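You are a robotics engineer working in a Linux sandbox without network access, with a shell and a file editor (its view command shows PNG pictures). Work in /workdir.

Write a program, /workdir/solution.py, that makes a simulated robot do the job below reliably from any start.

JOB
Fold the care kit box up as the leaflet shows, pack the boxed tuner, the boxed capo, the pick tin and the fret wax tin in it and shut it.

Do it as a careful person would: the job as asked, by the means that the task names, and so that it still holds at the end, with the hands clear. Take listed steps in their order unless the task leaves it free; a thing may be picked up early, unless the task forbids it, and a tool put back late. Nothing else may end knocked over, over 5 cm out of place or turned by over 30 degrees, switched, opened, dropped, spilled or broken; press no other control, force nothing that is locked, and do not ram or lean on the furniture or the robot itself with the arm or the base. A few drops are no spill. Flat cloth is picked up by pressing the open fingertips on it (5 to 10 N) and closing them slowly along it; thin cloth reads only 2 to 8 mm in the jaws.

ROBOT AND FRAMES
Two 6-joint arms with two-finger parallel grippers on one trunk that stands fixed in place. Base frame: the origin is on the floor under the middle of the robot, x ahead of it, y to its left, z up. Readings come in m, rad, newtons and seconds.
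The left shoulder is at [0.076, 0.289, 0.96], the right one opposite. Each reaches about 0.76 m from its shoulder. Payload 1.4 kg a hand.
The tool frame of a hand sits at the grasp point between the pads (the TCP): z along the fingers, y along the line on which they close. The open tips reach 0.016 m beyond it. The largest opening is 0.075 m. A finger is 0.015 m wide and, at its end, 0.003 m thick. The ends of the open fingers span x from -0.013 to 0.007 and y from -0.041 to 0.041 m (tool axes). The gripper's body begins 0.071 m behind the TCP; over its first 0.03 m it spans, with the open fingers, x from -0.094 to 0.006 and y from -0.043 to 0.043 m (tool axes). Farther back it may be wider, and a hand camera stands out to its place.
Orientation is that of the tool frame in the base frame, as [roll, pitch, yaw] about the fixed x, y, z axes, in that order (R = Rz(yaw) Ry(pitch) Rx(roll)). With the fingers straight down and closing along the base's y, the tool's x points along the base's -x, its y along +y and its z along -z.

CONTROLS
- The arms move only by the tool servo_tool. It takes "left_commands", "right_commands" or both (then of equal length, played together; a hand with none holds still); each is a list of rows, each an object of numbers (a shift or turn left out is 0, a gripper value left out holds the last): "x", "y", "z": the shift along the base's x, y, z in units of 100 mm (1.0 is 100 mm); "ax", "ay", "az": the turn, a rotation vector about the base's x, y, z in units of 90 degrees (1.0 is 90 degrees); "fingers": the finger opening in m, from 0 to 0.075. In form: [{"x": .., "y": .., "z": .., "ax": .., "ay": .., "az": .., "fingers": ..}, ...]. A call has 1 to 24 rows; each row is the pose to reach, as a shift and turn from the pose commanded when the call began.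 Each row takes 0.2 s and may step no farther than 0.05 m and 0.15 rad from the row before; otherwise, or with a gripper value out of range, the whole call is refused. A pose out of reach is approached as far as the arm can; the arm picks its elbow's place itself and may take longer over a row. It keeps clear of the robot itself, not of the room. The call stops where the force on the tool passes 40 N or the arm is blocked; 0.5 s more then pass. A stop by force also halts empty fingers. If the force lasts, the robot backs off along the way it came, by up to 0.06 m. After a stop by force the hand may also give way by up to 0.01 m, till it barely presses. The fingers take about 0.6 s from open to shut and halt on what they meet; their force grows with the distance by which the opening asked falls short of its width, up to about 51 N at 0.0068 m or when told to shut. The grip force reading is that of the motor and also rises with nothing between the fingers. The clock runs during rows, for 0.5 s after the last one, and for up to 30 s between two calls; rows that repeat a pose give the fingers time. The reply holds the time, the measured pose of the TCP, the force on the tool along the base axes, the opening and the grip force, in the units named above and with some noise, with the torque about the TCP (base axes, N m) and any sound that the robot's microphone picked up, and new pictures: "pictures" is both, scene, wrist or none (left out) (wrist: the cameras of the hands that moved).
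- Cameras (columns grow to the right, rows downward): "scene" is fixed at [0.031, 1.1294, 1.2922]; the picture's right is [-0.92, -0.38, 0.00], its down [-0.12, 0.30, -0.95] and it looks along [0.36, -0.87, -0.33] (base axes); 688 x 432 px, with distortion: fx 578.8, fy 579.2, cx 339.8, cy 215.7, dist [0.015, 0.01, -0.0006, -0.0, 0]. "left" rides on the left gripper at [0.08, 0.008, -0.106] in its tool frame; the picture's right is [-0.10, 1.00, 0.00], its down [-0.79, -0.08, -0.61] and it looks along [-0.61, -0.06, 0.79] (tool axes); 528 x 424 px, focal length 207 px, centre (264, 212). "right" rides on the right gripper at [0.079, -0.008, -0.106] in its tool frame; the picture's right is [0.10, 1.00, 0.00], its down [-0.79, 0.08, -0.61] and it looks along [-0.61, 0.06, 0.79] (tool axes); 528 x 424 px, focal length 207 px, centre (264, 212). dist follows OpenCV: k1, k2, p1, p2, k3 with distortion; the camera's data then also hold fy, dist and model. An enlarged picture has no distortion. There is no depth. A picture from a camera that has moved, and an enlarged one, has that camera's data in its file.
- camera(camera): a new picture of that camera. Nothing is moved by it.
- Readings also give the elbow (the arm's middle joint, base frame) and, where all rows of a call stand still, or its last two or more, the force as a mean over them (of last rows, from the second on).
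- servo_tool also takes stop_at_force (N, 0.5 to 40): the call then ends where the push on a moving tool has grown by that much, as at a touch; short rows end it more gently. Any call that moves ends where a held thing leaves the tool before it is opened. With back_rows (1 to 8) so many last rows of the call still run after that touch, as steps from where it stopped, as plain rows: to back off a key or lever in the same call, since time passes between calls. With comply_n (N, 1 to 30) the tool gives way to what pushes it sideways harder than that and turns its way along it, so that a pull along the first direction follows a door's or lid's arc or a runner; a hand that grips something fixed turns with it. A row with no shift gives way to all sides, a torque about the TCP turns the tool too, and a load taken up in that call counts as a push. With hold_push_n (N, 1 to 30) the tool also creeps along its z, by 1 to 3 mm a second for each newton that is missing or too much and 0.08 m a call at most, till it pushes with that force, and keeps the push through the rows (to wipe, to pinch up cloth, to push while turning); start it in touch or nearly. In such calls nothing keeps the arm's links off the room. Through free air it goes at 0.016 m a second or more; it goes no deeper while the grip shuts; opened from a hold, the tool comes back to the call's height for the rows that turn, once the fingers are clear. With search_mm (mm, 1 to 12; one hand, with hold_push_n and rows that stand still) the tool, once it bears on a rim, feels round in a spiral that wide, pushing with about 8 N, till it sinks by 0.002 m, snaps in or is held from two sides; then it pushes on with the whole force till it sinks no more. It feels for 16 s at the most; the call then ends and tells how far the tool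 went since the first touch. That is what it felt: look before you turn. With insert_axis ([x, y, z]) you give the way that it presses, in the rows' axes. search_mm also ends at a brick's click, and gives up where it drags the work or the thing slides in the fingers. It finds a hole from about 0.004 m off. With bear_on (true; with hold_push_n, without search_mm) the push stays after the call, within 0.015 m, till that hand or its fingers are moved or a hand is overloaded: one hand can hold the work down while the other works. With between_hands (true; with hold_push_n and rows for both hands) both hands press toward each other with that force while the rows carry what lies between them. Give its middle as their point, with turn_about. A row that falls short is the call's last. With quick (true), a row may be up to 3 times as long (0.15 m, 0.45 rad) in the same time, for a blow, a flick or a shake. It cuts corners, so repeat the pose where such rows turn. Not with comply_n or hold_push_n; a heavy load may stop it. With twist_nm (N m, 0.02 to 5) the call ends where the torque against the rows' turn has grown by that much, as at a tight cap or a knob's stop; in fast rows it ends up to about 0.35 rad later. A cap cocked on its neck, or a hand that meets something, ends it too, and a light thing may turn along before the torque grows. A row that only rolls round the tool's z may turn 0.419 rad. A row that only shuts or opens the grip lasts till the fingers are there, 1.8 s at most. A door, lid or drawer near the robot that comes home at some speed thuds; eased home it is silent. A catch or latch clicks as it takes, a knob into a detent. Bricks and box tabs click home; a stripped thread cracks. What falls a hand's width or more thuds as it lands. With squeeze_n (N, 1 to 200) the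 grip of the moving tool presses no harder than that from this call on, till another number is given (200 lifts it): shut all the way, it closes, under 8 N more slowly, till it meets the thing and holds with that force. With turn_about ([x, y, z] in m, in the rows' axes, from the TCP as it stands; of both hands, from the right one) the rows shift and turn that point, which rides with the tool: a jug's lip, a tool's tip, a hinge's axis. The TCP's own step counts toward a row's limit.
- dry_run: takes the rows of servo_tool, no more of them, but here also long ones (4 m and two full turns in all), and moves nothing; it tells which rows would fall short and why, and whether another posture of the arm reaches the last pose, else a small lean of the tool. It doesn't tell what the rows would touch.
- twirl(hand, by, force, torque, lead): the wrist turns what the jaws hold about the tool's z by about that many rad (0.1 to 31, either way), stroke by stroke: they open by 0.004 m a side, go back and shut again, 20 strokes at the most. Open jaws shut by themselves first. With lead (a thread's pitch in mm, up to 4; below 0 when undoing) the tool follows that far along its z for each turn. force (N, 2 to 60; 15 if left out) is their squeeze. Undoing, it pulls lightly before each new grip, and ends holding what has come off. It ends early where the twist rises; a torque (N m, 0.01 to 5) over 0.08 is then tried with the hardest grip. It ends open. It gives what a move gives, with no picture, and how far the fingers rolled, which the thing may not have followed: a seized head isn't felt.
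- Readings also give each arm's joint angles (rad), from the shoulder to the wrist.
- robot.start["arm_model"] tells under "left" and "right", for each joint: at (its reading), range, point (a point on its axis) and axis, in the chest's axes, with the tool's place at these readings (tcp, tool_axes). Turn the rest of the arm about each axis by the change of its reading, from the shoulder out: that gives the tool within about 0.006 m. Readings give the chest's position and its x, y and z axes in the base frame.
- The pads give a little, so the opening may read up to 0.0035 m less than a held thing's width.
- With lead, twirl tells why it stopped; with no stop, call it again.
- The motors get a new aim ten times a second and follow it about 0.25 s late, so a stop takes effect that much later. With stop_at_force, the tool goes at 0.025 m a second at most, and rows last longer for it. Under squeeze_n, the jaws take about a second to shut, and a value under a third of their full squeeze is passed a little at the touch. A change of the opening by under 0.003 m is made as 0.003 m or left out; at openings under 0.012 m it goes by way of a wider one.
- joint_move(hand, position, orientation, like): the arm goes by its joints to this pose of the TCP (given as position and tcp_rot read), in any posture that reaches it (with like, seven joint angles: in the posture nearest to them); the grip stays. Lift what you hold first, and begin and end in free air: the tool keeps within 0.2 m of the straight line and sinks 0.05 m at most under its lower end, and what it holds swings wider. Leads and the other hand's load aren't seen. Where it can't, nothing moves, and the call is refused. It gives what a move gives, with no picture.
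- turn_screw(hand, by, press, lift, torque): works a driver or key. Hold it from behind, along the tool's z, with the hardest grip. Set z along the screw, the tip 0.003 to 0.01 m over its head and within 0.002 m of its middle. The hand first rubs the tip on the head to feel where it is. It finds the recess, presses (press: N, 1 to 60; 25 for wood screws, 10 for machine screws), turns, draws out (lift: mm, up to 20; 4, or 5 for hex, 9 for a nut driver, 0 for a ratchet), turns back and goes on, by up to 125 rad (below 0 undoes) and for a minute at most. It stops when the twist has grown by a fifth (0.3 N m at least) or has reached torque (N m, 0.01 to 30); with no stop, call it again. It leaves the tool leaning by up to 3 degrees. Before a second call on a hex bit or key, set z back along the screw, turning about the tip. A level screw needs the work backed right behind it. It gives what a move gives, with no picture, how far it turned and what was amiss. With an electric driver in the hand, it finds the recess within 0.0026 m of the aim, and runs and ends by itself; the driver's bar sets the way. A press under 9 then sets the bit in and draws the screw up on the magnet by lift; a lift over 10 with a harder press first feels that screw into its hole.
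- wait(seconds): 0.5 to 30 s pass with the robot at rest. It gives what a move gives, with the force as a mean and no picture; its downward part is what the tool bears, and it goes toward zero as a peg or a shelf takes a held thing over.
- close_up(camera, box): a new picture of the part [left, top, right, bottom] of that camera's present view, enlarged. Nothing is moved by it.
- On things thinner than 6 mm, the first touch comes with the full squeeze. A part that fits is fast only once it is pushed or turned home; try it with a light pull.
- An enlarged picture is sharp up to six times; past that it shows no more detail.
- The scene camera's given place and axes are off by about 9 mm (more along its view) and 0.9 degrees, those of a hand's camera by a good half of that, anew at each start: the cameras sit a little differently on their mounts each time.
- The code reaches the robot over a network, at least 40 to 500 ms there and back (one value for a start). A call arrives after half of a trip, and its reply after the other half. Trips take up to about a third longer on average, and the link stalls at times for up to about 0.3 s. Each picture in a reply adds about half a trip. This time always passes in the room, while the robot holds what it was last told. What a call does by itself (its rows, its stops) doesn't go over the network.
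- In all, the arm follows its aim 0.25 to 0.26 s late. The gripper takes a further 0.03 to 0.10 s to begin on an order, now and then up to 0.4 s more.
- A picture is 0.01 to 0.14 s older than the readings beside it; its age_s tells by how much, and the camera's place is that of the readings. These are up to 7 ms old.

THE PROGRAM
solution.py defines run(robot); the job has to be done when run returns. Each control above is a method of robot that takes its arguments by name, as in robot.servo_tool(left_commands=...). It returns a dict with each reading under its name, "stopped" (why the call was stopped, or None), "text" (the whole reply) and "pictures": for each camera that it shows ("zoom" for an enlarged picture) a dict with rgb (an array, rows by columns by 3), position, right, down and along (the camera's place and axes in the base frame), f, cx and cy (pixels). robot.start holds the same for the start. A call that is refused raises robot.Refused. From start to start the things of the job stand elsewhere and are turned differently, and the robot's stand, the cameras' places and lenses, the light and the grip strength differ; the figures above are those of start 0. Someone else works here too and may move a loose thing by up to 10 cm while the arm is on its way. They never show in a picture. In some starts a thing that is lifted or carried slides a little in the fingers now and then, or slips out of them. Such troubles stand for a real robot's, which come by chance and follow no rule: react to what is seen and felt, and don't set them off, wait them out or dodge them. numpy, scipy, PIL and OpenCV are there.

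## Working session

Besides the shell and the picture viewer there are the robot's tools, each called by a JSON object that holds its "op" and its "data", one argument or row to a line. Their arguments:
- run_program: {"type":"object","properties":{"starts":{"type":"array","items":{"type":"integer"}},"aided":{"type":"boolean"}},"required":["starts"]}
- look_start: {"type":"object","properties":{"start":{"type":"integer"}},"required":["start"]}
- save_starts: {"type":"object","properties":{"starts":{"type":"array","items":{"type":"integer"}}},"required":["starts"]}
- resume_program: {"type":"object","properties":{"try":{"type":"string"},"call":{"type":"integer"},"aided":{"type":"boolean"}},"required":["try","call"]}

Start 0 reads:
clock: 0.0
left_position: [0.3222, 0.0883, 0.9661]
left_tcp_rot: [-3.131, 0.002, 3.131]
left_contact_force: [-1.1, 0.5, -0.2]
left_torque: [-0.04, 0.03, -0.04]
left_opening: 0.0749
left_gripper_force: 0.1
left_joint angles: [0.604, 0.382, 0.0, 1.421, 1.33, 1.564, 0.593]
left_elbow: [0.1582, 0.2331, 1.2052]
right_position: [0.3033, -0.1403, 1.0097]
right_tcp_rot: [3.133, 0.003, -3.131]
right_contact_force: [-0.1, -0.4, 0.1]
right_torque: [0.01, -0.03, 0.01]
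right_opening: 0.0749
right_gripper_force: 0.0
right_joint angles: [0.506, 0.218, 0.0, 1.464, 1.452, 1.564, 0.494]
right_elbow: [0.127, -0.263, 1.2182]
chest position: [0.0, -0.0001, 0.9601]
chest axes: [[1.0, 0.0004, 0.0], [-0.0004, 1.0, 0.0], [0.0, 0.0, 1.0]]
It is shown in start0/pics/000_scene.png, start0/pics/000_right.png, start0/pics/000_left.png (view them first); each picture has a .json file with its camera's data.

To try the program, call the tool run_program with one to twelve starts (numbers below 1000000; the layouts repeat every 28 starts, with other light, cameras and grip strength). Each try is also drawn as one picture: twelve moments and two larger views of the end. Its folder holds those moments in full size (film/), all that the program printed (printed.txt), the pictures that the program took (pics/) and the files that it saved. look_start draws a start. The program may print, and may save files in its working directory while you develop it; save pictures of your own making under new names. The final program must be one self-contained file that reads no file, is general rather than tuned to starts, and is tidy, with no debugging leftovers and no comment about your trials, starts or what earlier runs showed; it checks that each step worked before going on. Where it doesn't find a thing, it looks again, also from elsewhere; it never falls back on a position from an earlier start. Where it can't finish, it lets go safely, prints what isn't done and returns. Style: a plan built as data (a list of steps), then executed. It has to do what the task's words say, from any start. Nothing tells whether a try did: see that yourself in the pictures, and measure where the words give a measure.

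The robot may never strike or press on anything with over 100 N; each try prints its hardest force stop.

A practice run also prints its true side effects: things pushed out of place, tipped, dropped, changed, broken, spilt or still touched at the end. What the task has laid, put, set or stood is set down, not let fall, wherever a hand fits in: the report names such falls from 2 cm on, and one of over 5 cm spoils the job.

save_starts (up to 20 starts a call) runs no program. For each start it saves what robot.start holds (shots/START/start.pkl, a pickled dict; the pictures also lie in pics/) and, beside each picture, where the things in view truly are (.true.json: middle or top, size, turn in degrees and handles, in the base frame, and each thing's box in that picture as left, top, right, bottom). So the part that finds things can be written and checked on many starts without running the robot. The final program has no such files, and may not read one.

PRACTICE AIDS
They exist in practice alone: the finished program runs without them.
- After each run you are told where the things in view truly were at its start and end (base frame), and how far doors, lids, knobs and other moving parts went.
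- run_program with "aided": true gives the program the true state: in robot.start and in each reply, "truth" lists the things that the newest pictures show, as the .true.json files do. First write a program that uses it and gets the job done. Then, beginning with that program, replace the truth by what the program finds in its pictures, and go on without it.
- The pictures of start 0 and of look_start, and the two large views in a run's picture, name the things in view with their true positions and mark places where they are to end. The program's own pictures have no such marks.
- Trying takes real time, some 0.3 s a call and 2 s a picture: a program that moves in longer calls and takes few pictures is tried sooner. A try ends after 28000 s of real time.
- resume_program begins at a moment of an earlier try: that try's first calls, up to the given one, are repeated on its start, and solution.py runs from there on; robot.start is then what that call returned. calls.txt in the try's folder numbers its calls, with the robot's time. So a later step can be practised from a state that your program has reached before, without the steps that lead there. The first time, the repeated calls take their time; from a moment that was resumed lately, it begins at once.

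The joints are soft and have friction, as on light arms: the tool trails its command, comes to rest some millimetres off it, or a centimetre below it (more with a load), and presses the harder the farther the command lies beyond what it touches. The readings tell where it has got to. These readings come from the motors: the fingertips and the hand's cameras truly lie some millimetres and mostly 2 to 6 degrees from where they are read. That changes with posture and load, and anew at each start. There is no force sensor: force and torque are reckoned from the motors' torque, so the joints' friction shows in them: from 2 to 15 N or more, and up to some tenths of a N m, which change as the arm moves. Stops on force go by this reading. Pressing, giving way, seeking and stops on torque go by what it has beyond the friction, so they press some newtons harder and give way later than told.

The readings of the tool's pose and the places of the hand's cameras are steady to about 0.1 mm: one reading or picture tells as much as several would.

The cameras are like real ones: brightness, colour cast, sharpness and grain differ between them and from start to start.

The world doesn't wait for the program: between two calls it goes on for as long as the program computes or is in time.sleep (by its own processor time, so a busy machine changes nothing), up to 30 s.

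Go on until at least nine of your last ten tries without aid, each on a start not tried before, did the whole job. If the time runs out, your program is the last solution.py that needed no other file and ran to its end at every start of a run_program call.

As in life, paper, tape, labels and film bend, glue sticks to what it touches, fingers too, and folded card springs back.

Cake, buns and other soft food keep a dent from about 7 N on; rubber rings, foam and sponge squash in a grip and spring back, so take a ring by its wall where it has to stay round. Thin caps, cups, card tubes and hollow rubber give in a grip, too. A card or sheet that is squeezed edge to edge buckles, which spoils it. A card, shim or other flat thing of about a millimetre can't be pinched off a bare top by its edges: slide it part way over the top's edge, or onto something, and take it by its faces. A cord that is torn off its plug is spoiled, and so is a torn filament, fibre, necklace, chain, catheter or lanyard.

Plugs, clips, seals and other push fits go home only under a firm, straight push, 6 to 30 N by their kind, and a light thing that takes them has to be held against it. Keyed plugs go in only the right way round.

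```bash
cd /workdir; ls -laR . | head -50; cat start0/pics/*.json; nproc; free -g; python3 -c "import sys, numpy, scipy, cv2, PIL; print(sys.version, numpy.__version__, scipy.__version__, cv2.__version__, PIL.__version__)"
```

```text
.:
total 16
drwxr-xr-x  4 agent agent 4096 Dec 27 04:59 .
drwxr-xr-x 22 root  root  4096 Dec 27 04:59 ..
drwxr-xr-x  2 agent agent 4096 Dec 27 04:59 pics
drwxr-xr-x  3 agent agent 4096 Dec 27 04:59 start0

./pics:
total 8
drwxr-xr-x 2 agent agent 4096 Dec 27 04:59 .
drwxr-xr-x 4 agent agent 4096 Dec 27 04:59 ..

./start0:
total 12
drwxr-xr-x 3 agent agent 4096 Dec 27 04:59 .
drwxr-xr-x 4 agent agent 4096 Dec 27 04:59 ..
drwxr-xr-x 2 agent agent 4096 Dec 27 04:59 pics

./start0/pics:
total 992
drwxr-xr-x 2 agent agent   4096 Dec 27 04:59 .
drwxr-xr-x 3 agent agent   4096 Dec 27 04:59 ..
-rw-r--r-- 1 agent agent    198 Jan  1  1970 000_left.json
-rw-r--r-- 1 agent agent 325107 Jan  1  1970 000_left.png
-rw-r--r-- 1 agent agent    198 Jan  1  1970 000_right.json
-rw-r--r-- 1 agent agent 315363 Jan  1  1970 000_right.png
-rw-r--r-- 1 agent agent    270 Jan  1  1970 000_scene.json
-rw-r--r-- 1 agent agent 351210 Jan  1  1970 000_scene.png
{"position": [0.2422, 0.0978, 1.0716], "right": [0.107, 0.9942, -0.0102], "down": [0.7852, -0.0782, 0.6143], "along": [0.6099, -0.0738, -0.789], "f": 206.8, "cx": 264.0, "cy": 212.0, "age_s": 0.077}{"position": [0.2236, -0.1505, 1.1158], "right": [-0.1092, 0.9939, 0.0085], "down": [0.7844, 0.0809, 0.615], "along": [0.6106, 0.0739, -0.7885], "f": 206.8, "cx": 264.0, "cy": 212.0, "age_s": 0.079}{"position": [0.031, 1.1294, 1.2922], "right": [-0.9237, -0.3832, 0.0], "down": [-0.1246, 0.3003, -0.9457], "along": [0.3624, -0.8735, -0.3252], "f": 578.8, "cx": 339.8, "cy": 215.7, "fy": 579.2, "dist": [0.015, 0.01, -0.0006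, -0.0, 0], "model": "radial", "age_s": 0.09}2
               total        used        free      shared  buff/cache   available
Mem:               3           0           3           0           0           3
Swap:              0           0           0
3.13.15 (main, Aug  5 2026, 12:25:43) [GCC 15.3.0] 2.3.5 1.16.1 4.12.0 12.3.0
```

View /workdir/start0/pics/000_scene.png

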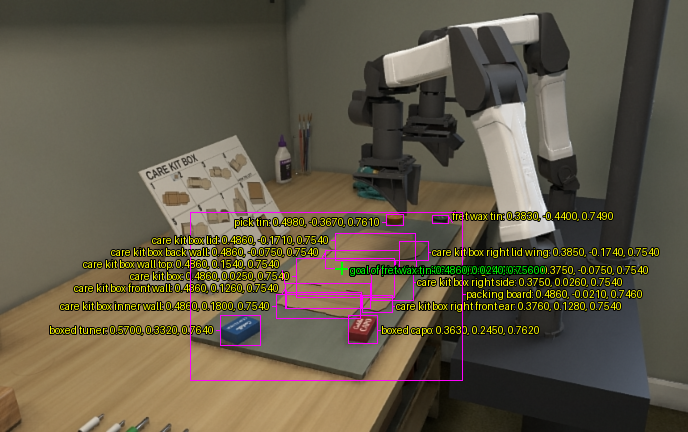

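View /workdir/start0/pics/000_right.png

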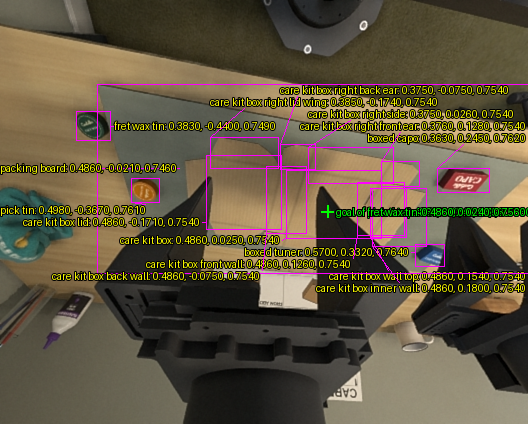

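View /workdir/start0/pics/000_left.png

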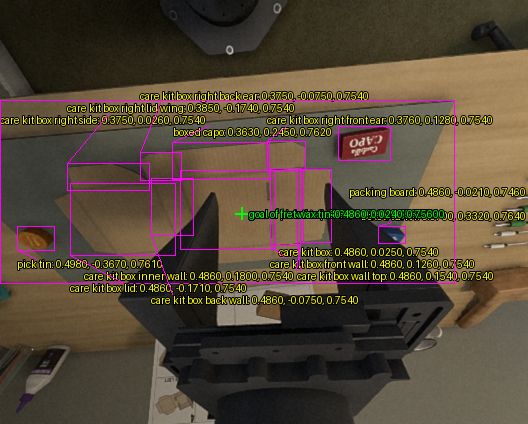

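{"op": "save_starts", "data": {
  "starts": [0,1,2,3,4,5,6,7,8,9,10,11,12,13]
}}

```text
shots/0: start.pkl, pics/000_scene.true.json, pics/000_right.true.json, pics/000_left.true.json
shots/1: start.pkl, pics/000_scene.true.json, pics/000_right.true.json, pics/000_left.true.json
shots/2: start.pkl, pics/000_scene.true.json, pics/000_right.true.json, pics/000_left.true.json
shots/3: start.pkl, pics/000_scene.true.json, pics/000_right.true.json, pics/000_left.true.json
shots/4: start.pkl, pics/000_scene.true.json, pics/000_right.true.json, pics/000_left.true.json
shots/5: start.pkl, pics/000_scene.true.json, pics/000_right.true.json, pics/000_left.true.json
shots/6: start.pkl, pics/000_scene.true.json, pics/000_right.true.json, pics/000_left.true.json
shots/7: start.pkl, pics/000_scene.true.json, pics/000_right.true.json, pics/000_left.true.json
shots/8: start.pkl, pics/000_scene.true.json, pics/000_right.true.json, pics/000_left.true.json
shots/9: start.pkl, pics/000_scene.true.json, pics/000_right.true.json, pics/000_left.true.json
shots/10: start.pkl, pics/000_scene.true.json, pics/000_right.true.json, pics/000_left.true.json
shots/11: start.pkl, pics/000_scene.true.json, pics/000_right.true.json, pics/000_left.true.json
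shots/12: start.pkl, pics/000_scene.true.json, pics/000_right.true.json, pics/000_left.true.json
shots/13: start.pkl, pics/000_scene.true.json, pics/000_right.true.json, pics/000_left.true.json
```

```bash
cd /workdir; ls -R shots | head -40; cat shots/0/pics/*scene*.true.json
```

```text
shots:
0
1
10
11
12
13
2
3
4
5
6
7
8
9

shots/0:
pics
start.pkl

shots/0/pics:
000_left.json
000_left.png
000_left.true.json
000_right.json
000_right.png
000_right.true.json
000_scene.json
000_scene.png
000_scene.true.json

shots/1:
pics
start.pkl

shots/1/pics:
000_left.json
000_left.png
000_left.true.json
000_right.json
{"time_s": 0.0, "things": [{"name": "care kit box", "centre": [0.486, 0.025, 0.754], "size": [0.173, 0.153, 0.003], "yaw": 180.0, "tilt": 0, "foot_top_z": [0.753, 0.756], "box": [296, 258, 394, 297]}, {"name": "boxed tuner", "centre": [0.57, 0.332, 0.764], "size": [0.06, 0.042, 0.022], "yaw": 77.0, "tilt": 0, "foot_top_z": [0.753, 0.775], "box": [220, 315, 260, 345]}, {"name": "care kit box inside", "top": [0.486, 0.024, 0.756], "size": [0.146, 0.116], "yaw": 180.0}, {"name": "boxed capo", "centre": [0.363, 0.245, 0.762], "size": [0.066, 0.036, 0.018], "yaw": -86.0, "tilt": 0, "foot_top_z": [0.753, 0.771], "box": [348, 315, 377, 343]}, {"name": "pick tin", "centre": [0.498, -0.367, 0.761], "size": [0.048, 0.048, 0.017], "yaw": -17.0, "tilt": 0, "foot_top_z": [0.753, 0.77], "box": [386, 214, 403, 225]}, {"name": "fret wax tin", "centre": [0.383, -0.44, 0.749], "size": [0.044, 0.044, 0.018], "yaw": 115.0, "tilt": 0, "foot_top_z": [0.74, 0.758], "box": [432, 215, 448, 223]}, {"name": "care kit box right front ear", "centre": [0.376, 0.128, 0.754], "handles": [[0.38, 0.151, 0.754]], "moves": "turns", "axis": [1.0, 0.0, 0.0], "pivot": [0.375, 0.099, 0.754], "now": -0.0, "shut_open":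 [90.0, 0.0], "box": [362, 295, 392, 312]}, {"name": "care kit box right side", "centre": [0.375, 0.026, 0.754], "moves": "turns", "axis": [0.0, 1.0, 0.0], "pivot": [0.399, 0.026, 0.754], "now": 0.0, "shut_open": [90.0, 0.0], "box": [371, 269, 413, 300]}, {"name": "care kit box front wall", "centre": [0.486, 0.126, 0.754], "moves": "turns", "axis": [1.0, 0.0, 0.0], "pivot": [0.486, 0.102, 0.754], "now": -0.0, "shut_open": [90.0, 0.0], "box": [285, 283, 370, 308]}, {"name": "care kit box right lid wing", "centre": [0.385, -0.174, 0.754], "handles": [[0.372, -0.185, 0.754]], "moves": "turns", "axis": [0.0, 1.0, 0.0], "pivot": [0.404, -0.171, 0.754], "now": 0.0, "shut_open": [90.0, 0.0], "box": [399, 241, 428, 260]}, {"name": "care kit box right back ear", "centre": [0.375, -0.075, 0.754], "handles": [[0.379, -0.095, 0.754]], "moves": "turns", "axis": [-1.0, 0.0, 0.0], "pivot": [0.375, -0.048, 0.754], "now": 0.0, "shut_open": [90.0, 0.0], "box": [395, 260, 416, 271]}, {"name": "care kit box wall top", "centre": [0.486, 0.154, 0.754], "moves": "turns", "axis": [1.0, 0.0, 0.0], "pivot": [0.486, 0.15, 0.754], "now": -0.0, "shut_open": [90.0, 0.0], "box": [286, 292, 361, 308]}, {"name": "care kit box inner wall", "centre": [0.486, 0.18, 0.754], "handles": [[0.486, 0.196, 0.754]], "moves": "turns", "axis": [1.0, 0.0, 0.0], "pivot": [0.486, 0.157, 0.754], "now": 0.0, "shut_open": [90.0, 0.0], "box": [276, 294, 360, 318]}, {"name": "packing board", "centre": [0.486, -0.021, 0.746], "size": [0.78, 0.34, 0.013], "yaw": -90.0, "tilt": 0, "foot_top_z": [0.74, 0.753], "box": [190, 212, 462, 380]}, {"name": "care kit box lid", "centre": [0.486, -0.171, 0.754], "moves": "turns", "axis": [-1.0, 0.0, 0.0], "pivot": [0.486, -0.099, 0.754], "now": 0.0, "shut_open": [90.0, 0.0], "box": [335,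 233, 415, 260]}, {"name": "care kit box back wall", "centre": [0.486, -0.075, 0.754], "moves": "turns", "axis": [-1.0, 0.0, 0.0], "pivot": [0.486, -0.051, 0.754], "now": -0.0, "shut_open": [90.0, 0.0], "box": [325, 250, 399, 268]}]}
```

```bash
cd /workdir; cat > show.py <<'E'
import json,sys,glob
for s in range(14):
    d={}
    for f in glob.glob(f'shots/{s}/pics/*.true.json'):
        for t in json.load(open(f))['things']: d[t['name']]=t
    print('---',s)
    for n,t in d.items():
        if s<2 or 'moves' not in t:
            print('  ',n,{k:v for k,v in t.items() if k not in('name','box','tilt','moves')})
E
python3 show.py; python3 -c "
import pickle
d=pickle.load(open('shots/0/start.pkl','rb'))
for k,v in d.items():
    if k!='pictures': print(k,v)
"
```

```text
--- 0
   care kit box {'centre': [0.486, 0.025, 0.754], 'size': [0.173, 0.153, 0.003], 'yaw': 180.0, 'foot_top_z': [0.753, 0.756]}
   boxed tuner {'centre': [0.57, 0.332, 0.764], 'size': [0.06, 0.042, 0.022], 'yaw': 77.0, 'foot_top_z': [0.753, 0.775]}
   care kit box inside {'top': [0.486, 0.024, 0.756], 'size': [0.146, 0.116], 'yaw': 180.0}
   boxed capo {'centre': [0.363, 0.245, 0.762], 'size': [0.066, 0.036, 0.018], 'yaw': -86.0, 'foot_top_z': [0.753, 0.771]}
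   pick tin {'centre': [0.498, -0.367, 0.761], 'size': [0.048, 0.048, 0.017], 'yaw': -17.0, 'foot_top_z': [0.753, 0.77]}
   fret wax tin {'centre': [0.383, -0.44, 0.749], 'size': [0.044, 0.044, 0.018], 'yaw': 115.0, 'foot_top_z': [0.74, 0.758]}
   care kit box right front ear {'centre': [0.376, 0.128, 0.754], 'handles': [[0.38, 0.151, 0.754]], 'axis': [1.0, 0.0, 0.0], 'pivot': [0.375, 0.099, 0.754], 'now': -0.0, 'shut_open': [90.0, 0.0]}
   care kit box right side {'centre': [0.375, 0.026, 0.754], 'axis': [0.0, 1.0, 0.0], 'pivot': [0.399, 0.026, 0.754], 'now': 0.0, 'shut_open': [90.0, 0.0]}
   care kit box front wall {'centre': [0.486, 0.126, 0.754], 'axis': [1.0, 0.0, 0.0], 'pivot': [0.486, 0.102, 0.754], 'now': -0.0, 'shut_open': [90.0, 0.0]}
   care kit box right lid wing {'centre': [0.385, -0.174, 0.754], 'handles': [[0.372, -0.185, 0.754]], 'axis': [0.0, 1.0, 0.0], 'pivot': [0.404, -0.171, 0.754], 'now': 0.0, 'shut_open': [90.0, 0.0]}
   care kit box right back ear {'centre': [0.375, -0.075, 0.754], 'handles': [[0.379, -0.095, 0.754]], 'axis': [-1.0, 0.0, 0.0], 'pivot': [0.375, -0.048, 0.754], 'now': 0.0, 'shut_open': [90.0, 0.0]}
   care kit box wall top {'centre': [0.486, 0.154, 0.754], 'axis': [1.0, 0.0, 0.0], 'pivot': [0.486, 0.15, 0.754], 'now': -0.0, 'shut_open': [90.0, 0.0]}
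   care kit box inner wall {'centre': [0.486, 0.18, 0.754], 'handles': [[0.486, 0.196, 0.754]], 'axis': [1.0, 0.0, 0.0], 'pivot': [0.486, 0.157, 0.754], 'now': 0.0, 'shut_open': [90.0, 0.0]}
   packing board {'centre': [0.486, -0.021, 0.746], 'size': [0.78, 0.34, 0.013], 'yaw': -90.0, 'foot_top_z': [0.74, 0.753]}
   care kit box lid {'centre': [0.486, -0.171, 0.754], 'axis': [-1.0, 0.0, 0.0], 'pivot': [0.486, -0.099, 0.754], 'now': 0.0, 'shut_open': [90.0, 0.0]}
   care kit box back wall {'centre': [0.486, -0.075, 0.754], 'axis': [-1.0, 0.0, 0.0], 'pivot': [0.486, -0.051, 0.754], 'now': -0.0, 'shut_open': [90.0, 0.0]}
--- 1
   care kit box {'centre': [0.377, 0.125, 0.754], 'size': [0.173, 0.153, 0.003], 'yaw': -176.0, 'foot_top_z': [0.753, 0.756]}
   boxed tuner {'centre': [0.451, 0.469, 0.764], 'size': [0.06, 0.042, 0.022], 'yaw': 40.0, 'foot_top_z': [0.753, 0.775]}
   care kit box inside {'top': [0.378, 0.123, 0.756], 'size': [0.146, 0.116], 'yaw': -176.0}
   boxed capo {'centre': [0.269, 0.436, 0.762], 'size': [0.066, 0.036, 0.018], 'yaw': -69.0, 'foot_top_z': [0.753, 0.771]}
   pick tin {'centre': [0.527, -0.251, 0.761], 'size': [0.048, 0.048, 0.017], 'yaw': -15.0, 'foot_top_z': [0.753, 0.77]}
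   fret wax tin {'centre': [0.404, -0.301, 0.762], 'size': [0.044, 0.044, 0.018], 'yaw': -74.0, 'foot_top_z': [0.753, 0.771]}
   care kit box right front ear {'centre': [0.26, 0.22, 0.754], 'handles': [[0.263, 0.243, 0.754]], 'axis': [1.0, 0.07, 0.0], 'pivot': [0.262, 0.19, 0.754], 'now': -0.0, 'shut_open': [90.0, 0.0]}
   care kit box wall top {'centre': [0.369, 0.253, 0.754], 'axis': [1.0, 0.07, 0.0], 'pivot': [0.369, 0.249, 0.754], 'now': -0.0, 'shut_open': [90.0, 0.0]}
   care kit box front wall {'centre': [0.371, 0.225, 0.754], 'axis': [1.0, 0.07, 0.0], 'pivot': [0.372, 0.201, 0.754], 'now': -0.0, 'shut_open': [90.0, 0.0]}
   care kit box inner wall {'centre': [0.367, 0.28, 0.754], 'handles': [[0.366, 0.295, 0.754]], 'axis': [1.0, 0.07, 0.0], 'pivot': [0.369, 0.256, 0.754], 'now': 0.0, 'shut_open': [90.0, 0.0]}
   care kit box right side {'centre': [0.267, 0.117, 0.754], 'axis': [-0.07, 1.0, 0.0], 'pivot': [0.291, 0.119, 0.754], 'now': 0.0, 'shut_open': [90.0, 0.0]}
   care kit box left front ear {'centre': [0.481, 0.235, 0.754], 'handles': [[0.47, 0.257, 0.754]], 'axis': [1.0, 0.07, 0.0], 'pivot': [0.483, 0.205, 0.754], 'now': -0.0, 'shut_open': [90.0, 0.0]}
   packing board {'centre': [0.381, 0.078, 0.746], 'size': [0.78, 0.34, 0.013], 'yaw': -86.0, 'foot_top_z': [0.74, 0.753]}
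   care kit box left side {'centre': [0.488, 0.132, 0.754], 'axis': [0.07, -1.0, 0.0], 'pivot': [0.464, 0.131, 0.754], 'now': 0.0, 'shut_open': [90.0, 0.0]}
   care kit box right back ear {'centre': [0.274, 0.017, 0.754], 'handles': [[0.28, -0.003, 0.754]], 'axis': [-1.0, -0.07, 0.0], 'pivot': [0.271, 0.044, 0.754], 'now': 0.0, 'shut_open': [90.0, 0.0]}
   care kit box back wall {'centre': [0.384, 0.024, 0.754], 'axis': [-1.0, -0.07, 0.0], 'pivot': [0.383, 0.048, 0.754], 'now': -0.0, 'shut_open': [90.0, 0.0]}
--- 2
   care kit box {'centre': [0.434, -0.042, 0.754], 'size': [0.173, 0.153, 0.003], 'yaw': -179.0, 'foot_top_z': [0.753, 0.756]}
   boxed tuner {'centre': [0.517, 0.292, 0.764], 'size': [0.06, 0.042, 0.022], 'yaw': -43.0, 'foot_top_z': [0.753, 0.775]}
   care kit box inside {'top': [0.435, -0.044, 0.756], 'size': [0.146, 0.116], 'yaw': -179.0}
   boxed capo {'centre': [0.418, 0.317, 0.758], 'size': [0.066, 0.036, 0.018], 'yaw': -43.0, 'foot_top_z': [0.74, 0.776]}
   pick tin {'centre': [0.567, -0.355, 0.761], 'size': [0.048, 0.048, 0.017], 'yaw': 9.0, 'foot_top_z': [0.753, 0.77]}
   fret wax tin {'centre': [0.496, -0.499, 0.755], 'size': [0.044, 0.044, 0.018], 'yaw': 2.0, 'foot_top_z': [0.74, 0.771]}
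   packing board {'centre': [0.435, -0.089, 0.746], 'size': [0.78, 0.34, 0.013], 'yaw': -89.0, 'foot_top_z': [0.74, 0.753]}
--- 3
   care kit box {'centre': [0.392, 0.229, 0.754], 'size': [0.173, 0.153, 0.003], 'yaw': 166.0, 'foot_top_z': [0.753, 0.756]}
   boxed tuner {'centre': [0.483, 0.494, 0.764], 'size': [0.06, 0.042, 0.022], 'yaw': -18.0, 'foot_top_z': [0.753, 0.775]}
   care kit box inside {'top': [0.392, 0.227, 0.756], 'size': [0.146, 0.116], 'yaw': 166.0}
   boxed capo {'centre': [0.207, 0.461, 0.762], 'size': [0.066, 0.036, 0.018], 'yaw': 57.0, 'foot_top_z': [0.753, 0.771]}
   pick tin {'centre': [0.43, -0.187, 0.761], 'size': [0.048, 0.048, 0.017], 'yaw': -108.0, 'foot_top_z': [0.753, 0.77]}
   fret wax tin {'centre': [0.479, -0.267, 0.762], 'size': [0.044, 0.044, 0.018], 'yaw': 76.0, 'foot_top_z': [0.753, 0.771]}
   packing board {'centre': [0.359, 0.115, 0.746], 'size': [0.78, 0.34, 0.013], 'yaw': -89.0, 'foot_top_z': [0.74, 0.753]}
--- 4
   care kit box {'centre': [0.508, 0.005, 0.754], 'size': [0.173, 0.153, 0.003], 'yaw': -179.0, 'foot_top_z': [0.753, 0.756]}
   boxed tuner {'centre': [0.541, 0.225, 0.764], 'size': [0.06, 0.042, 0.022], 'yaw': 91.0, 'foot_top_z': [0.753, 0.775]}
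   care kit box inside {'top': [0.508, 0.003, 0.756], 'size': [0.146, 0.116], 'yaw': -179.0}
   boxed capo {'centre': [0.375, 0.206, 0.762], 'size': [0.066, 0.036, 0.018], 'yaw': -156.0, 'foot_top_z': [0.753, 0.771]}
   pick tin {'centre': [0.473, -0.445, 0.757], 'size': [0.048, 0.048, 0.017], 'yaw': -27.0, 'foot_top_z': [0.736, 0.778]}
   fret wax tin {'centre': [0.572, -0.45, 0.756], 'size': [0.044, 0.044, 0.018], 'yaw': 114.0, 'foot_top_z': [0.738, 0.774]}
   packing board {'centre': [0.509, -0.042, 0.746], 'size': [0.78, 0.34, 0.013], 'yaw': -89.0, 'foot_top_z': [0.74, 0.753]}
--- 5
   care kit box {'centre': [0.417, 0.104, 0.754], 'size': [0.173, 0.153, 0.003], 'yaw': 174.0, 'foot_top_z': [0.753, 0.756]}
   boxed tuner {'centre': [0.397, 0.391, 0.764], 'size': [0.06, 0.042, 0.022], 'yaw': 69.0, 'foot_top_z': [0.753, 0.775]}
   care kit box inside {'top': [0.416, 0.102, 0.756], 'size': [0.146, 0.116], 'yaw': 174.0}
   boxed capo {'centre': [0.312, 0.437, 0.756], 'size': [0.066, 0.036, 0.018], 'yaw': -149.0, 'foot_top_z': [0.74, 0.771]}
   pick tin {'centre': [0.507, -0.235, 0.761], 'size': [0.048, 0.048, 0.017], 'yaw': -177.0, 'foot_top_z': [0.753, 0.77]}
   fret wax tin {'centre': [0.251, -0.259, 0.762], 'size': [0.044, 0.044, 0.018], 'yaw': 22.0, 'foot_top_z': [0.753, 0.771]}
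   packing board {'centre': [0.385, 0.018, 0.746], 'size': [0.78, 0.34, 0.013], 'yaw': -89.0, 'foot_top_z': [0.74, 0.753]}
--- 6
   care kit box {'centre': [0.482, 0.173, 0.754], 'size': [0.173, 0.153, 0.003], 'yaw': -180.0, 'foot_top_z': [0.753, 0.756]}
   boxed tuner {'centre': [0.607, 0.393, 0.764], 'size': [0.06, 0.042, 0.022], 'yaw': 104.0, 'foot_top_z': [0.753, 0.775]}
   care kit box inside {'top': [0.482, 0.171, 0.756], 'size': [0.146, 0.116], 'yaw': -180.0}
   boxed capo {'centre': [0.357, 0.394, 0.762], 'size': [0.066, 0.036, 0.018], 'yaw': 31.0, 'foot_top_z': [0.753, 0.771]}
   pick tin {'centre': [0.365, -0.225, 0.761], 'size': [0.048, 0.048, 0.017], 'yaw': -85.0, 'foot_top_z': [0.753, 0.77]}
   fret wax tin {'centre': [0.614, -0.212, 0.762], 'size': [0.044, 0.044, 0.018], 'yaw': -57.0, 'foot_top_z': [0.753, 0.771]}
--- 7
   care kit box {'centre': [0.481, 0.061, 0.754], 'size': [0.173, 0.153, 0.003], 'yaw': -180.0, 'foot_top_z': [0.753, 0.756]}
   boxed tuner {'centre': [0.593, 0.363, 0.764], 'size': [0.06, 0.042, 0.022], 'yaw': 142.0, 'foot_top_z': [0.753, 0.775]}
   care kit box inside {'top': [0.481, 0.059, 0.756], 'size': [0.146, 0.116], 'yaw': -180.0}
   boxed capo {'centre': [0.369, 0.361, 0.762], 'size': [0.066, 0.036, 0.018], 'yaw': 16.0, 'foot_top_z': [0.753, 0.771]}
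   pick tin {'centre': [0.595, -0.301, 0.761], 'size': [0.048, 0.048, 0.017], 'yaw': -121.0, 'foot_top_z': [0.753, 0.77]}
   fret wax tin {'centre': [0.357, -0.326, 0.762], 'size': [0.044, 0.044, 0.018], 'yaw': 81.0, 'foot_top_z': [0.753, 0.771]}
   red plug {'centre': [0.365, 0.663, 0.747], 'size': [0.014, 0.014, 0.07], 'yaw': 171.0, 'foot_top_z': [0.74, 0.754]}
   packing board {'centre': [0.482, 0.014, 0.746], 'size': [0.78, 0.34, 0.013], 'yaw': -90.0, 'foot_top_z': [0.74, 0.753]}
   yellow plug {'centre': [0.395, 0.663, 0.747], 'size': [0.014, 0.014, 0.07], 'yaw': 119.0, 'foot_top_z': [0.74, 0.754]}
--- 8
   care kit box {'centre': [0.363, 0.07, 0.754], 'size': [0.173, 0.153, 0.003], 'yaw': -180.0, 'foot_top_z': [0.753, 0.756]}
   boxed tuner {'centre': [0.394, 0.38, 0.764], 'size': [0.06, 0.042, 0.022], 'yaw': 10.0, 'foot_top_z': [0.753, 0.775]}
   care kit box inside {'top': [0.363, 0.069, 0.756], 'size': [0.146, 0.116], 'yaw': -180.0}
   boxed capo {'centre': [0.293, 0.299, 0.762], 'size': [0.066, 0.036, 0.018], 'yaw': 104.0, 'foot_top_z': [0.753, 0.771]}
   pick tin {'centre': [0.47, -0.313, 0.761], 'size': [0.048, 0.048, 0.017], 'yaw': -131.0, 'foot_top_z': [0.753, 0.77]}
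   fret wax tin {'centre': [0.283, -0.338, 0.762], 'size': [0.044, 0.044, 0.018], 'yaw': -48.0, 'foot_top_z': [0.753, 0.771]}
   packing board {'centre': [0.363, 0.024, 0.746], 'size': [0.78, 0.34, 0.013], 'yaw': -90.0, 'foot_top_z': [0.74, 0.753]}
--- 9
   care kit box {'centre': [0.518, 0.085, 0.754], 'size': [0.173, 0.153, 0.003], 'yaw': -171.0, 'foot_top_z': [0.753, 0.756]}
   boxed tuner {'centre': [0.548, 0.343, 0.764], 'size': [0.06, 0.042, 0.022], 'yaw': -25.0, 'foot_top_z': [0.753, 0.775]}
   care kit box inside {'top': [0.519, 0.083, 0.756], 'size': [0.146, 0.116], 'yaw': -171.0}
   boxed capo {'centre': [0.345, 0.322, 0.762], 'size': [0.066, 0.036, 0.018], 'yaw': -17.0, 'foot_top_z': [0.753, 0.771]}
   pick tin {'centre': [0.456, -0.346, 0.756], 'size': [0.048, 0.048, 0.017], 'yaw': 62.0, 'foot_top_z': [0.737, 0.775]}
   fret wax tin {'centre': [0.599, -0.348, 0.757], 'size': [0.044, 0.044, 0.018], 'yaw': 44.0, 'foot_top_z': [0.736, 0.779]}
   packing board {'centre': [0.485, 0.059, 0.746], 'size': [0.78, 0.34, 0.013], 'yaw': -92.0, 'foot_top_z': [0.74, 0.753]}
--- 10
   care kit box {'centre': [0.423, 0.015, 0.754], 'size': [0.173, 0.153, 0.003], 'yaw': -178.0, 'foot_top_z': [0.753, 0.756]}
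   boxed tuner {'centre': [0.451, 0.339, 0.764], 'size': [0.06, 0.042, 0.022], 'yaw': 111.0, 'foot_top_z': [0.753, 0.775]}
   care kit box inside {'top': [0.423, 0.014, 0.756], 'size': [0.146, 0.116], 'yaw': -178.0}
   boxed capo {'centre': [0.307, 0.292, 0.762], 'size': [0.066, 0.036, 0.018], 'yaw': -53.0, 'foot_top_z': [0.753, 0.771]}
   pick tin {'centre': [0.38, -0.401, 0.761], 'size': [0.048, 0.048, 0.017], 'yaw': 11.0, 'foot_top_z': [0.753, 0.77]}
   fret wax tin {'centre': [0.298, -0.387, 0.762], 'size': [0.044, 0.044, 0.018], 'yaw': -26.0, 'foot_top_z': [0.753, 0.771]}
--- 11
   care kit box {'centre': [0.508, 0.155, 0.754], 'size': [0.173, 0.153, 0.003], 'yaw': -179.0, 'foot_top_z': [0.753, 0.756]}
   boxed tuner {'centre': [0.636, 0.457, 0.764], 'size': [0.06, 0.042, 0.022], 'yaw': 25.0, 'foot_top_z': [0.753, 0.775]}
   care kit box inside {'top': [0.508, 0.154, 0.756], 'size': [0.146, 0.116], 'yaw': -179.0}
   boxed capo {'centre': [0.447, 0.507, 0.76], 'size': [0.066, 0.036, 0.018], 'yaw': 115.0, 'foot_top_z': [0.74, 0.779]}
   pick tin {'centre': [0.529, -0.238, 0.761], 'size': [0.048, 0.048, 0.017], 'yaw': -34.0, 'foot_top_z': [0.753, 0.77]}
   fret wax tin {'centre': [0.607, -0.241, 0.762], 'size': [0.044, 0.044, 0.018], 'yaw': 79.0, 'foot_top_z': [0.753, 0.771]}
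   packing board {'centre': [0.508, 0.109, 0.746], 'size': [0.78, 0.34, 0.013], 'yaw': -89.0, 'foot_top_z': [0.74, 0.753]}
--- 12
   care kit box {'centre': [0.462, 0.027, 0.754], 'size': [0.173, 0.153, 0.003], 'yaw': -180.0, 'foot_top_z': [0.753, 0.756]}
   boxed tuner {'centre': [0.583, 0.272, 0.764], 'size': [0.06, 0.042, 0.022], 'yaw': -44.0, 'foot_top_z': [0.753, 0.775]}
   care kit box inside {'top': [0.462, 0.025, 0.756], 'size': [0.146, 0.116], 'yaw': -180.0}
   boxed capo {'centre': [0.383, 0.379, 0.759], 'size': [0.066, 0.036, 0.018], 'yaw': -73.0, 'foot_top_z': [0.74, 0.779]}
   pick tin {'centre': [0.488, -0.417, 0.759], 'size': [0.048, 0.048, 0.017], 'yaw': -166.0, 'foot_top_z': [0.737, 0.781]}
   fret wax tin {'centre': [0.378, -0.398, 0.762], 'size': [0.044, 0.044, 0.018], 'yaw': -104.0, 'foot_top_z': [0.753, 0.771]}
   packing board {'centre': [0.463, -0.02, 0.746], 'size': [0.78, 0.34, 0.013], 'yaw': -90.0, 'foot_top_z': [0.74, 0.753]}
--- 13
   care kit box {'centre': [0.426, 0.132, 0.754], 'size': [0.173, 0.153, 0.003], 'yaw': 169.0, 'foot_top_z': [0.753, 0.756]}
   boxed tuner {'centre': [0.405, 0.435, 0.764], 'size': [0.06, 0.042, 0.022], 'yaw': 144.0, 'foot_top_z': [0.753, 0.775]}
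   care kit box inside {'top': [0.426, 0.13, 0.756], 'size': [0.146, 0.116], 'yaw': 169.0}
   boxed capo {'centre': [0.292, 0.455, 0.762], 'size': [0.066, 0.036, 0.018], 'yaw': -36.0, 'foot_top_z': [0.753, 0.771]}
   pick tin {'centre': [0.341, -0.362, 0.748], 'size': [0.048, 0.048, 0.017], 'yaw': -152.0, 'foot_top_z': [0.74, 0.757]}
   fret wax tin {'centre': [0.28, -0.253, 0.762], 'size': [0.044, 0.044, 0.018], 'yaw': 47.0, 'foot_top_z': [0.753, 0.771]}
   packing board {'centre': [0.375, 0.07, 0.746], 'size': [0.78, 0.34, 0.013], 'yaw': -90.0, 'foot_top_z': [0.74, 0.753]}
stopped None
text clock: 0.0
left_position: [0.3222, 0.0883, 0.9661]
left_tcp_rot: [-3.131, 0.002, 3.131]
left_contact_force: [-1.1, 0.5, -0.2]
left_torque: [-0.04, 0.03, -0.04]
left_opening: 0.0749
left_gripper_force: 0.1
left_joint angles: [0.604, 0.382, 0.0, 1.421, 1.33, 1.564, 0.593]
left_elbow: [0.1582, 0.2331, 1.2052]
right_position: [0.3033, -0.1403, 1.0097]
right_tcp_rot: [3.133, 0.003, -3.131]
right_contact_force: [-0.1, -0.4, 0.1]
right_torque: [0.01, -0.03, 0.01]
right_opening: 0.0749
right_gripper_force: 0.0
right_joint angles: [0.506, 0.218, 0.0, 1.464, 1.452, 1.564, 0.494]
right_elbow: [0.127, -0.263, 1.2182]
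chest position: [0.0, -0.0001, 0.9601]
chest axes: [[1.0, 0.0004, 0.0], [-0.0004, 1.0, 0.0], [0.0, 0.0, 1.0]]
clock 0.0
left_position [0.3222, 0.0883, 0.9661]
left_tcp_rot [-3.131, 0.002, 3.131]
left_contact_force [-1.1, 0.5, -0.2]
left_torque [-0.04, 0.03, -0.04]
left_opening 0.0749
left_gripper_force 0.1
left_joint angles [0.604, 0.382, 0.0, 1.421, 1.33, 1.564, 0.593]
left_elbow [0.1582, 0.2331, 1.2052]
right_position [0.3033, -0.1403, 1.0097]
right_tcp_rot [3.133, 0.003, -3.131]
right_contact_force [-0.1, -0.4, 0.1]
right_torque [0.01, -0.03, 0.01]
right_opening 0.0749
right_gripper_force 0.0
right_joint angles [0.506, 0.218, 0.0, 1.464, 1.452, 1.564, 0.494]
right_elbow [0.127, -0.263, 1.2182]
chest position [0.0, -0.0001, 0.9601]
chest axes [[1.0, 0.0004, 0.0], [-0.0004, 1.0, 0.0], [0.0, 0.0, 1.0]]
arm_model {'left': {'at': [0.60336, 0.3831, 0.0, 1.42122, 1.32994, 1.56364, 0.59271], 'range': [[-2.58309, 3.01942], [-1.53589, 2.05949], [0.0, 0.0], [0.03491, 3.05433], [-1.53589, 1.53589], [0.03491, 3.10669], [-2.05949, 2.05949]], 'point': [[0.06, 0.3, -0.0409], [0.0765, 0.2886, 0.0], [0.0765, 0.2886, 0.0], [0.1577, 0.2326, 0.2449], [0.3654, 0.0895, 0.2465], [0.3984, 0.0668, 0.1728], [0.3659, 0.0889, 0.1372]], 'axis': [[0.0, 0.0, -1.0], [0.5674, 0.8235, 0.0], [0.0, 0.0, 0.0], [0.5674, 0.8235, 0.0], [0.5674, 0.8235, 0.0], [0.8234, -0.5674, 0.0073], [-0.002, 0.01, 0.9999]], 'slides': [False, False, False, False, False, False, False], 'tcp': [0.3222, 0.088, 0.0062], 'tool_axes': [[-0.9999, 0.0106, -0.0021], [0.0107, 0.9999, -0.01], [0.002, -0.01, -0.9999]]}, 'right': {'at': [0.50527, 0.21764, 0.0, 1.46468, 1.45211, 1.56434, 0.49445], 'range': [[-2.58309, 3.01942], [-1.53589, 2.05949], [0.0, 0.0], [0.03491, 3.05433], [-1.53589, 1.53589], [0.03491, 3.10669], [-2.05949, 2.05949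]], 'point': [[0.06, -0.3, -0.0409], [0.0775, -0.2903, 0.0], [0.0775, -0.2903, 0.0], [0.1274, -0.2627, 0.2578], [0.3463, -0.1416, 0.2901], [0.3813, -0.1223, 0.2164], [0.3468, -0.1411, 0.1809]], 'axis': [[0.0, 0.0, 1.0], [-0.4841, 0.875, 0.0], [0.0, 0.0, 0.0], [-0.4841, 0.875, 0.0], [-0.4841, 0.875, 0.0], [-0.875, -0.484, -0.0072], [0.0032, 0.0091, -1.0]], 'slides': [False, False, False, False, False, False, False], 'tcp': [0.3033, -0.1404, 0.0497], 'tool_axes': [[-0.9999, -0.0108, -0.0033], [-0.0108, 0.9999, 0.009], [0.0032, 0.0091, -1.0]]}}
```

```bash
cd /workdir; python3 -c "
from PIL import Image
ims=[Image.open(f'shots/{s}/pics/000_scene.png') for s in range(9)]
W,H=ims[0].size
m=Image.new('RGB',(W*3,H*3))
for i,im in enumerate(ims): m.paste(im,(i%3*W,i//3*H))
m.save('/tmp/m.png')
"
```

```text
(no output)
```

View /tmp/m.png

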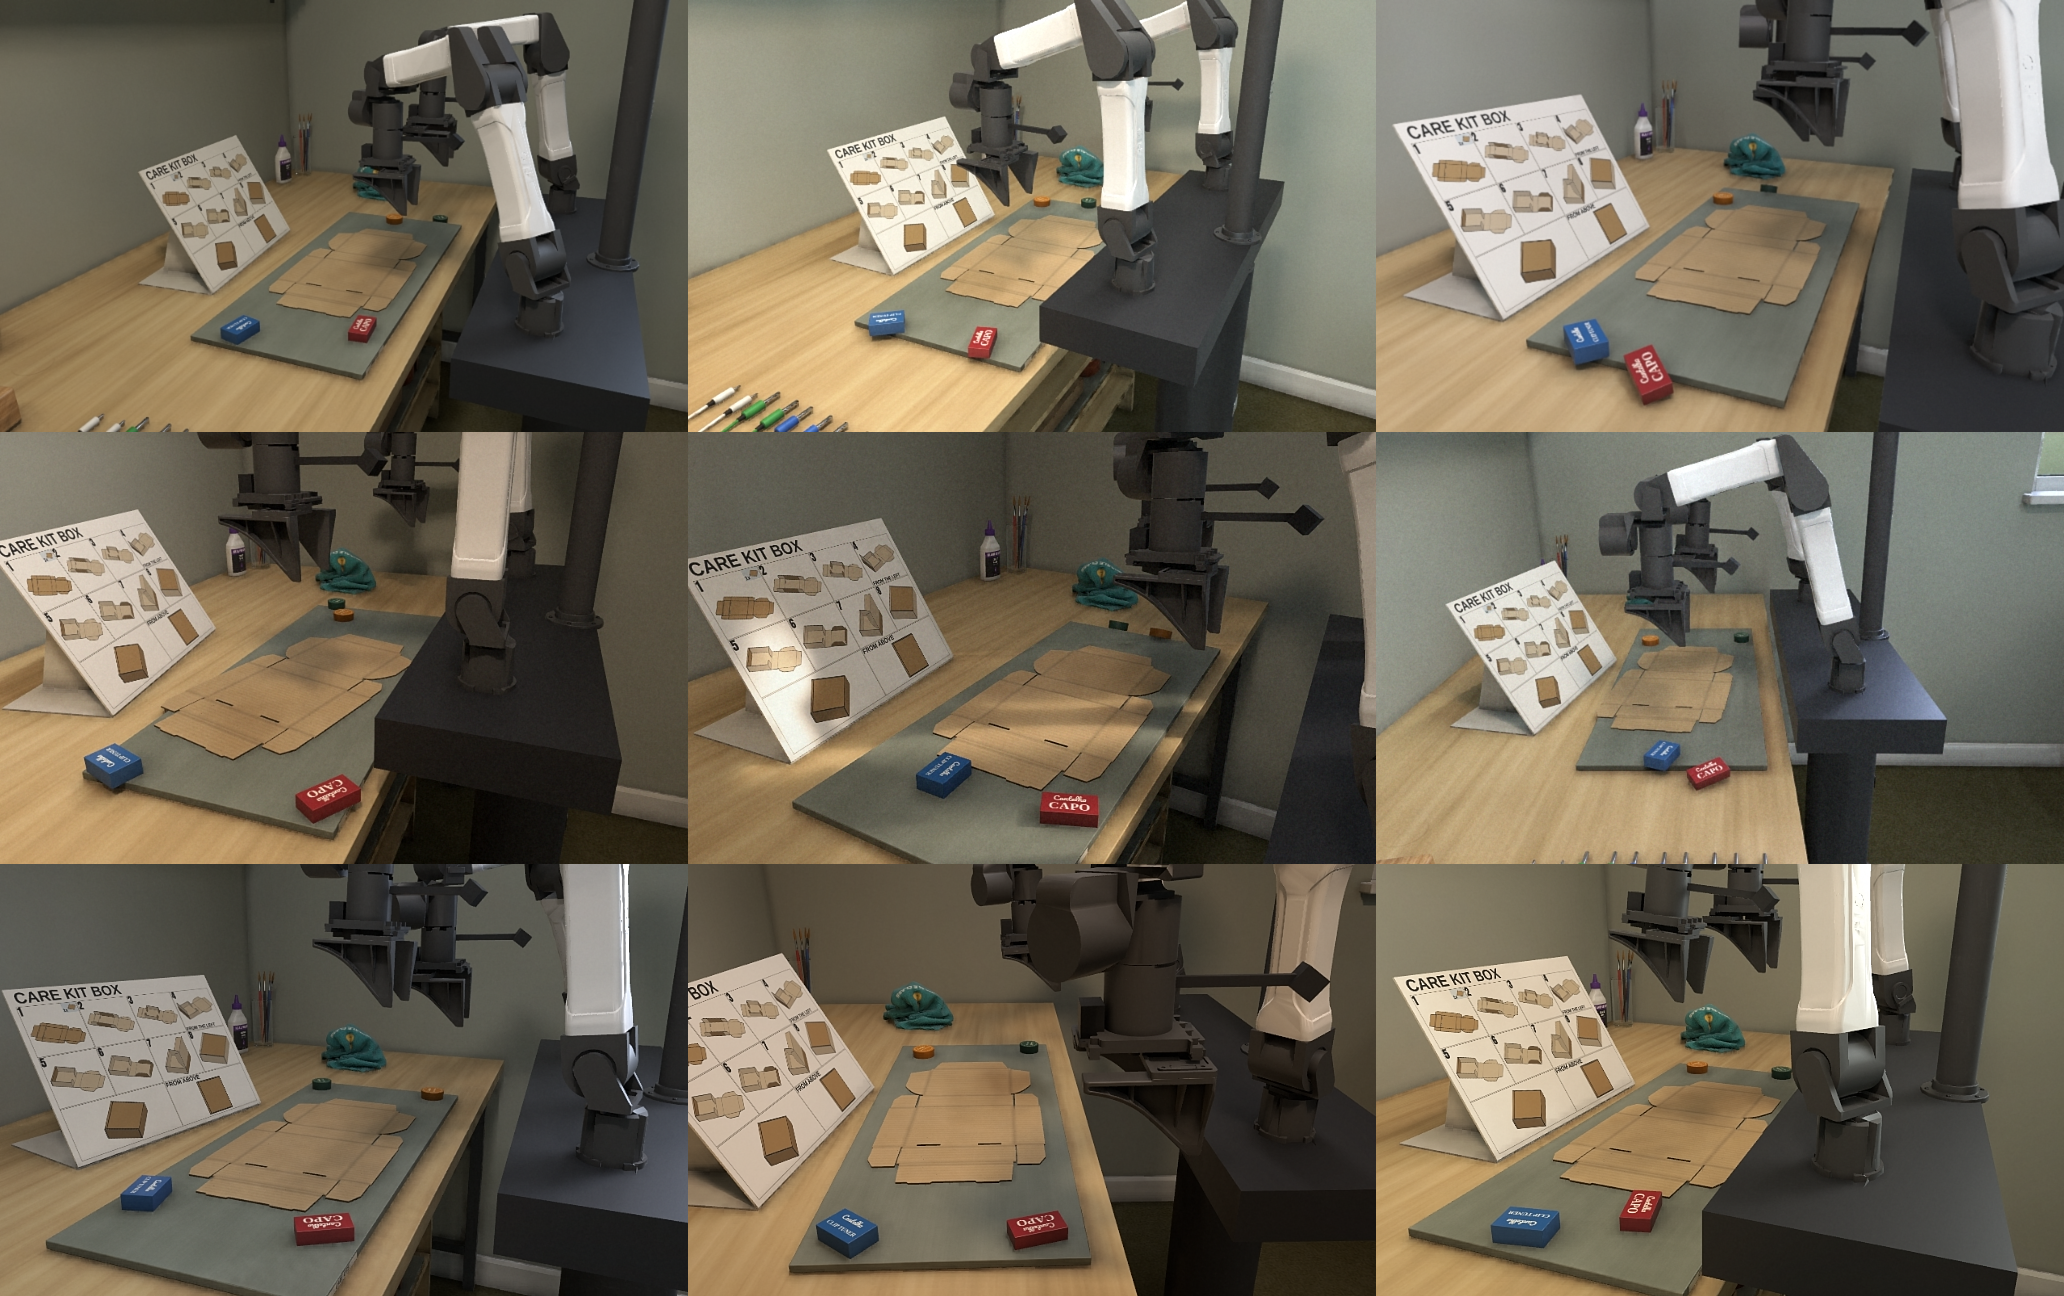

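```bash
cd /workdir; cat > solution.py <<'E'
import numpy as np
from PIL import Image
def run(robot):
    for i,box in enumerate([[0,80,300,340],[0,100,150,230],[100,80,250,210],[30,180,180,310],[130,160,280,290],[230,190,520,380]]):
        r=robot.close_up(camera='scene',box=box)
        print(r['text'])
        print({k:(v if k!='rgb' else v.shape) for k,v in r['pictures']['zoom'].items()})
E
```

```text
(no output)
```

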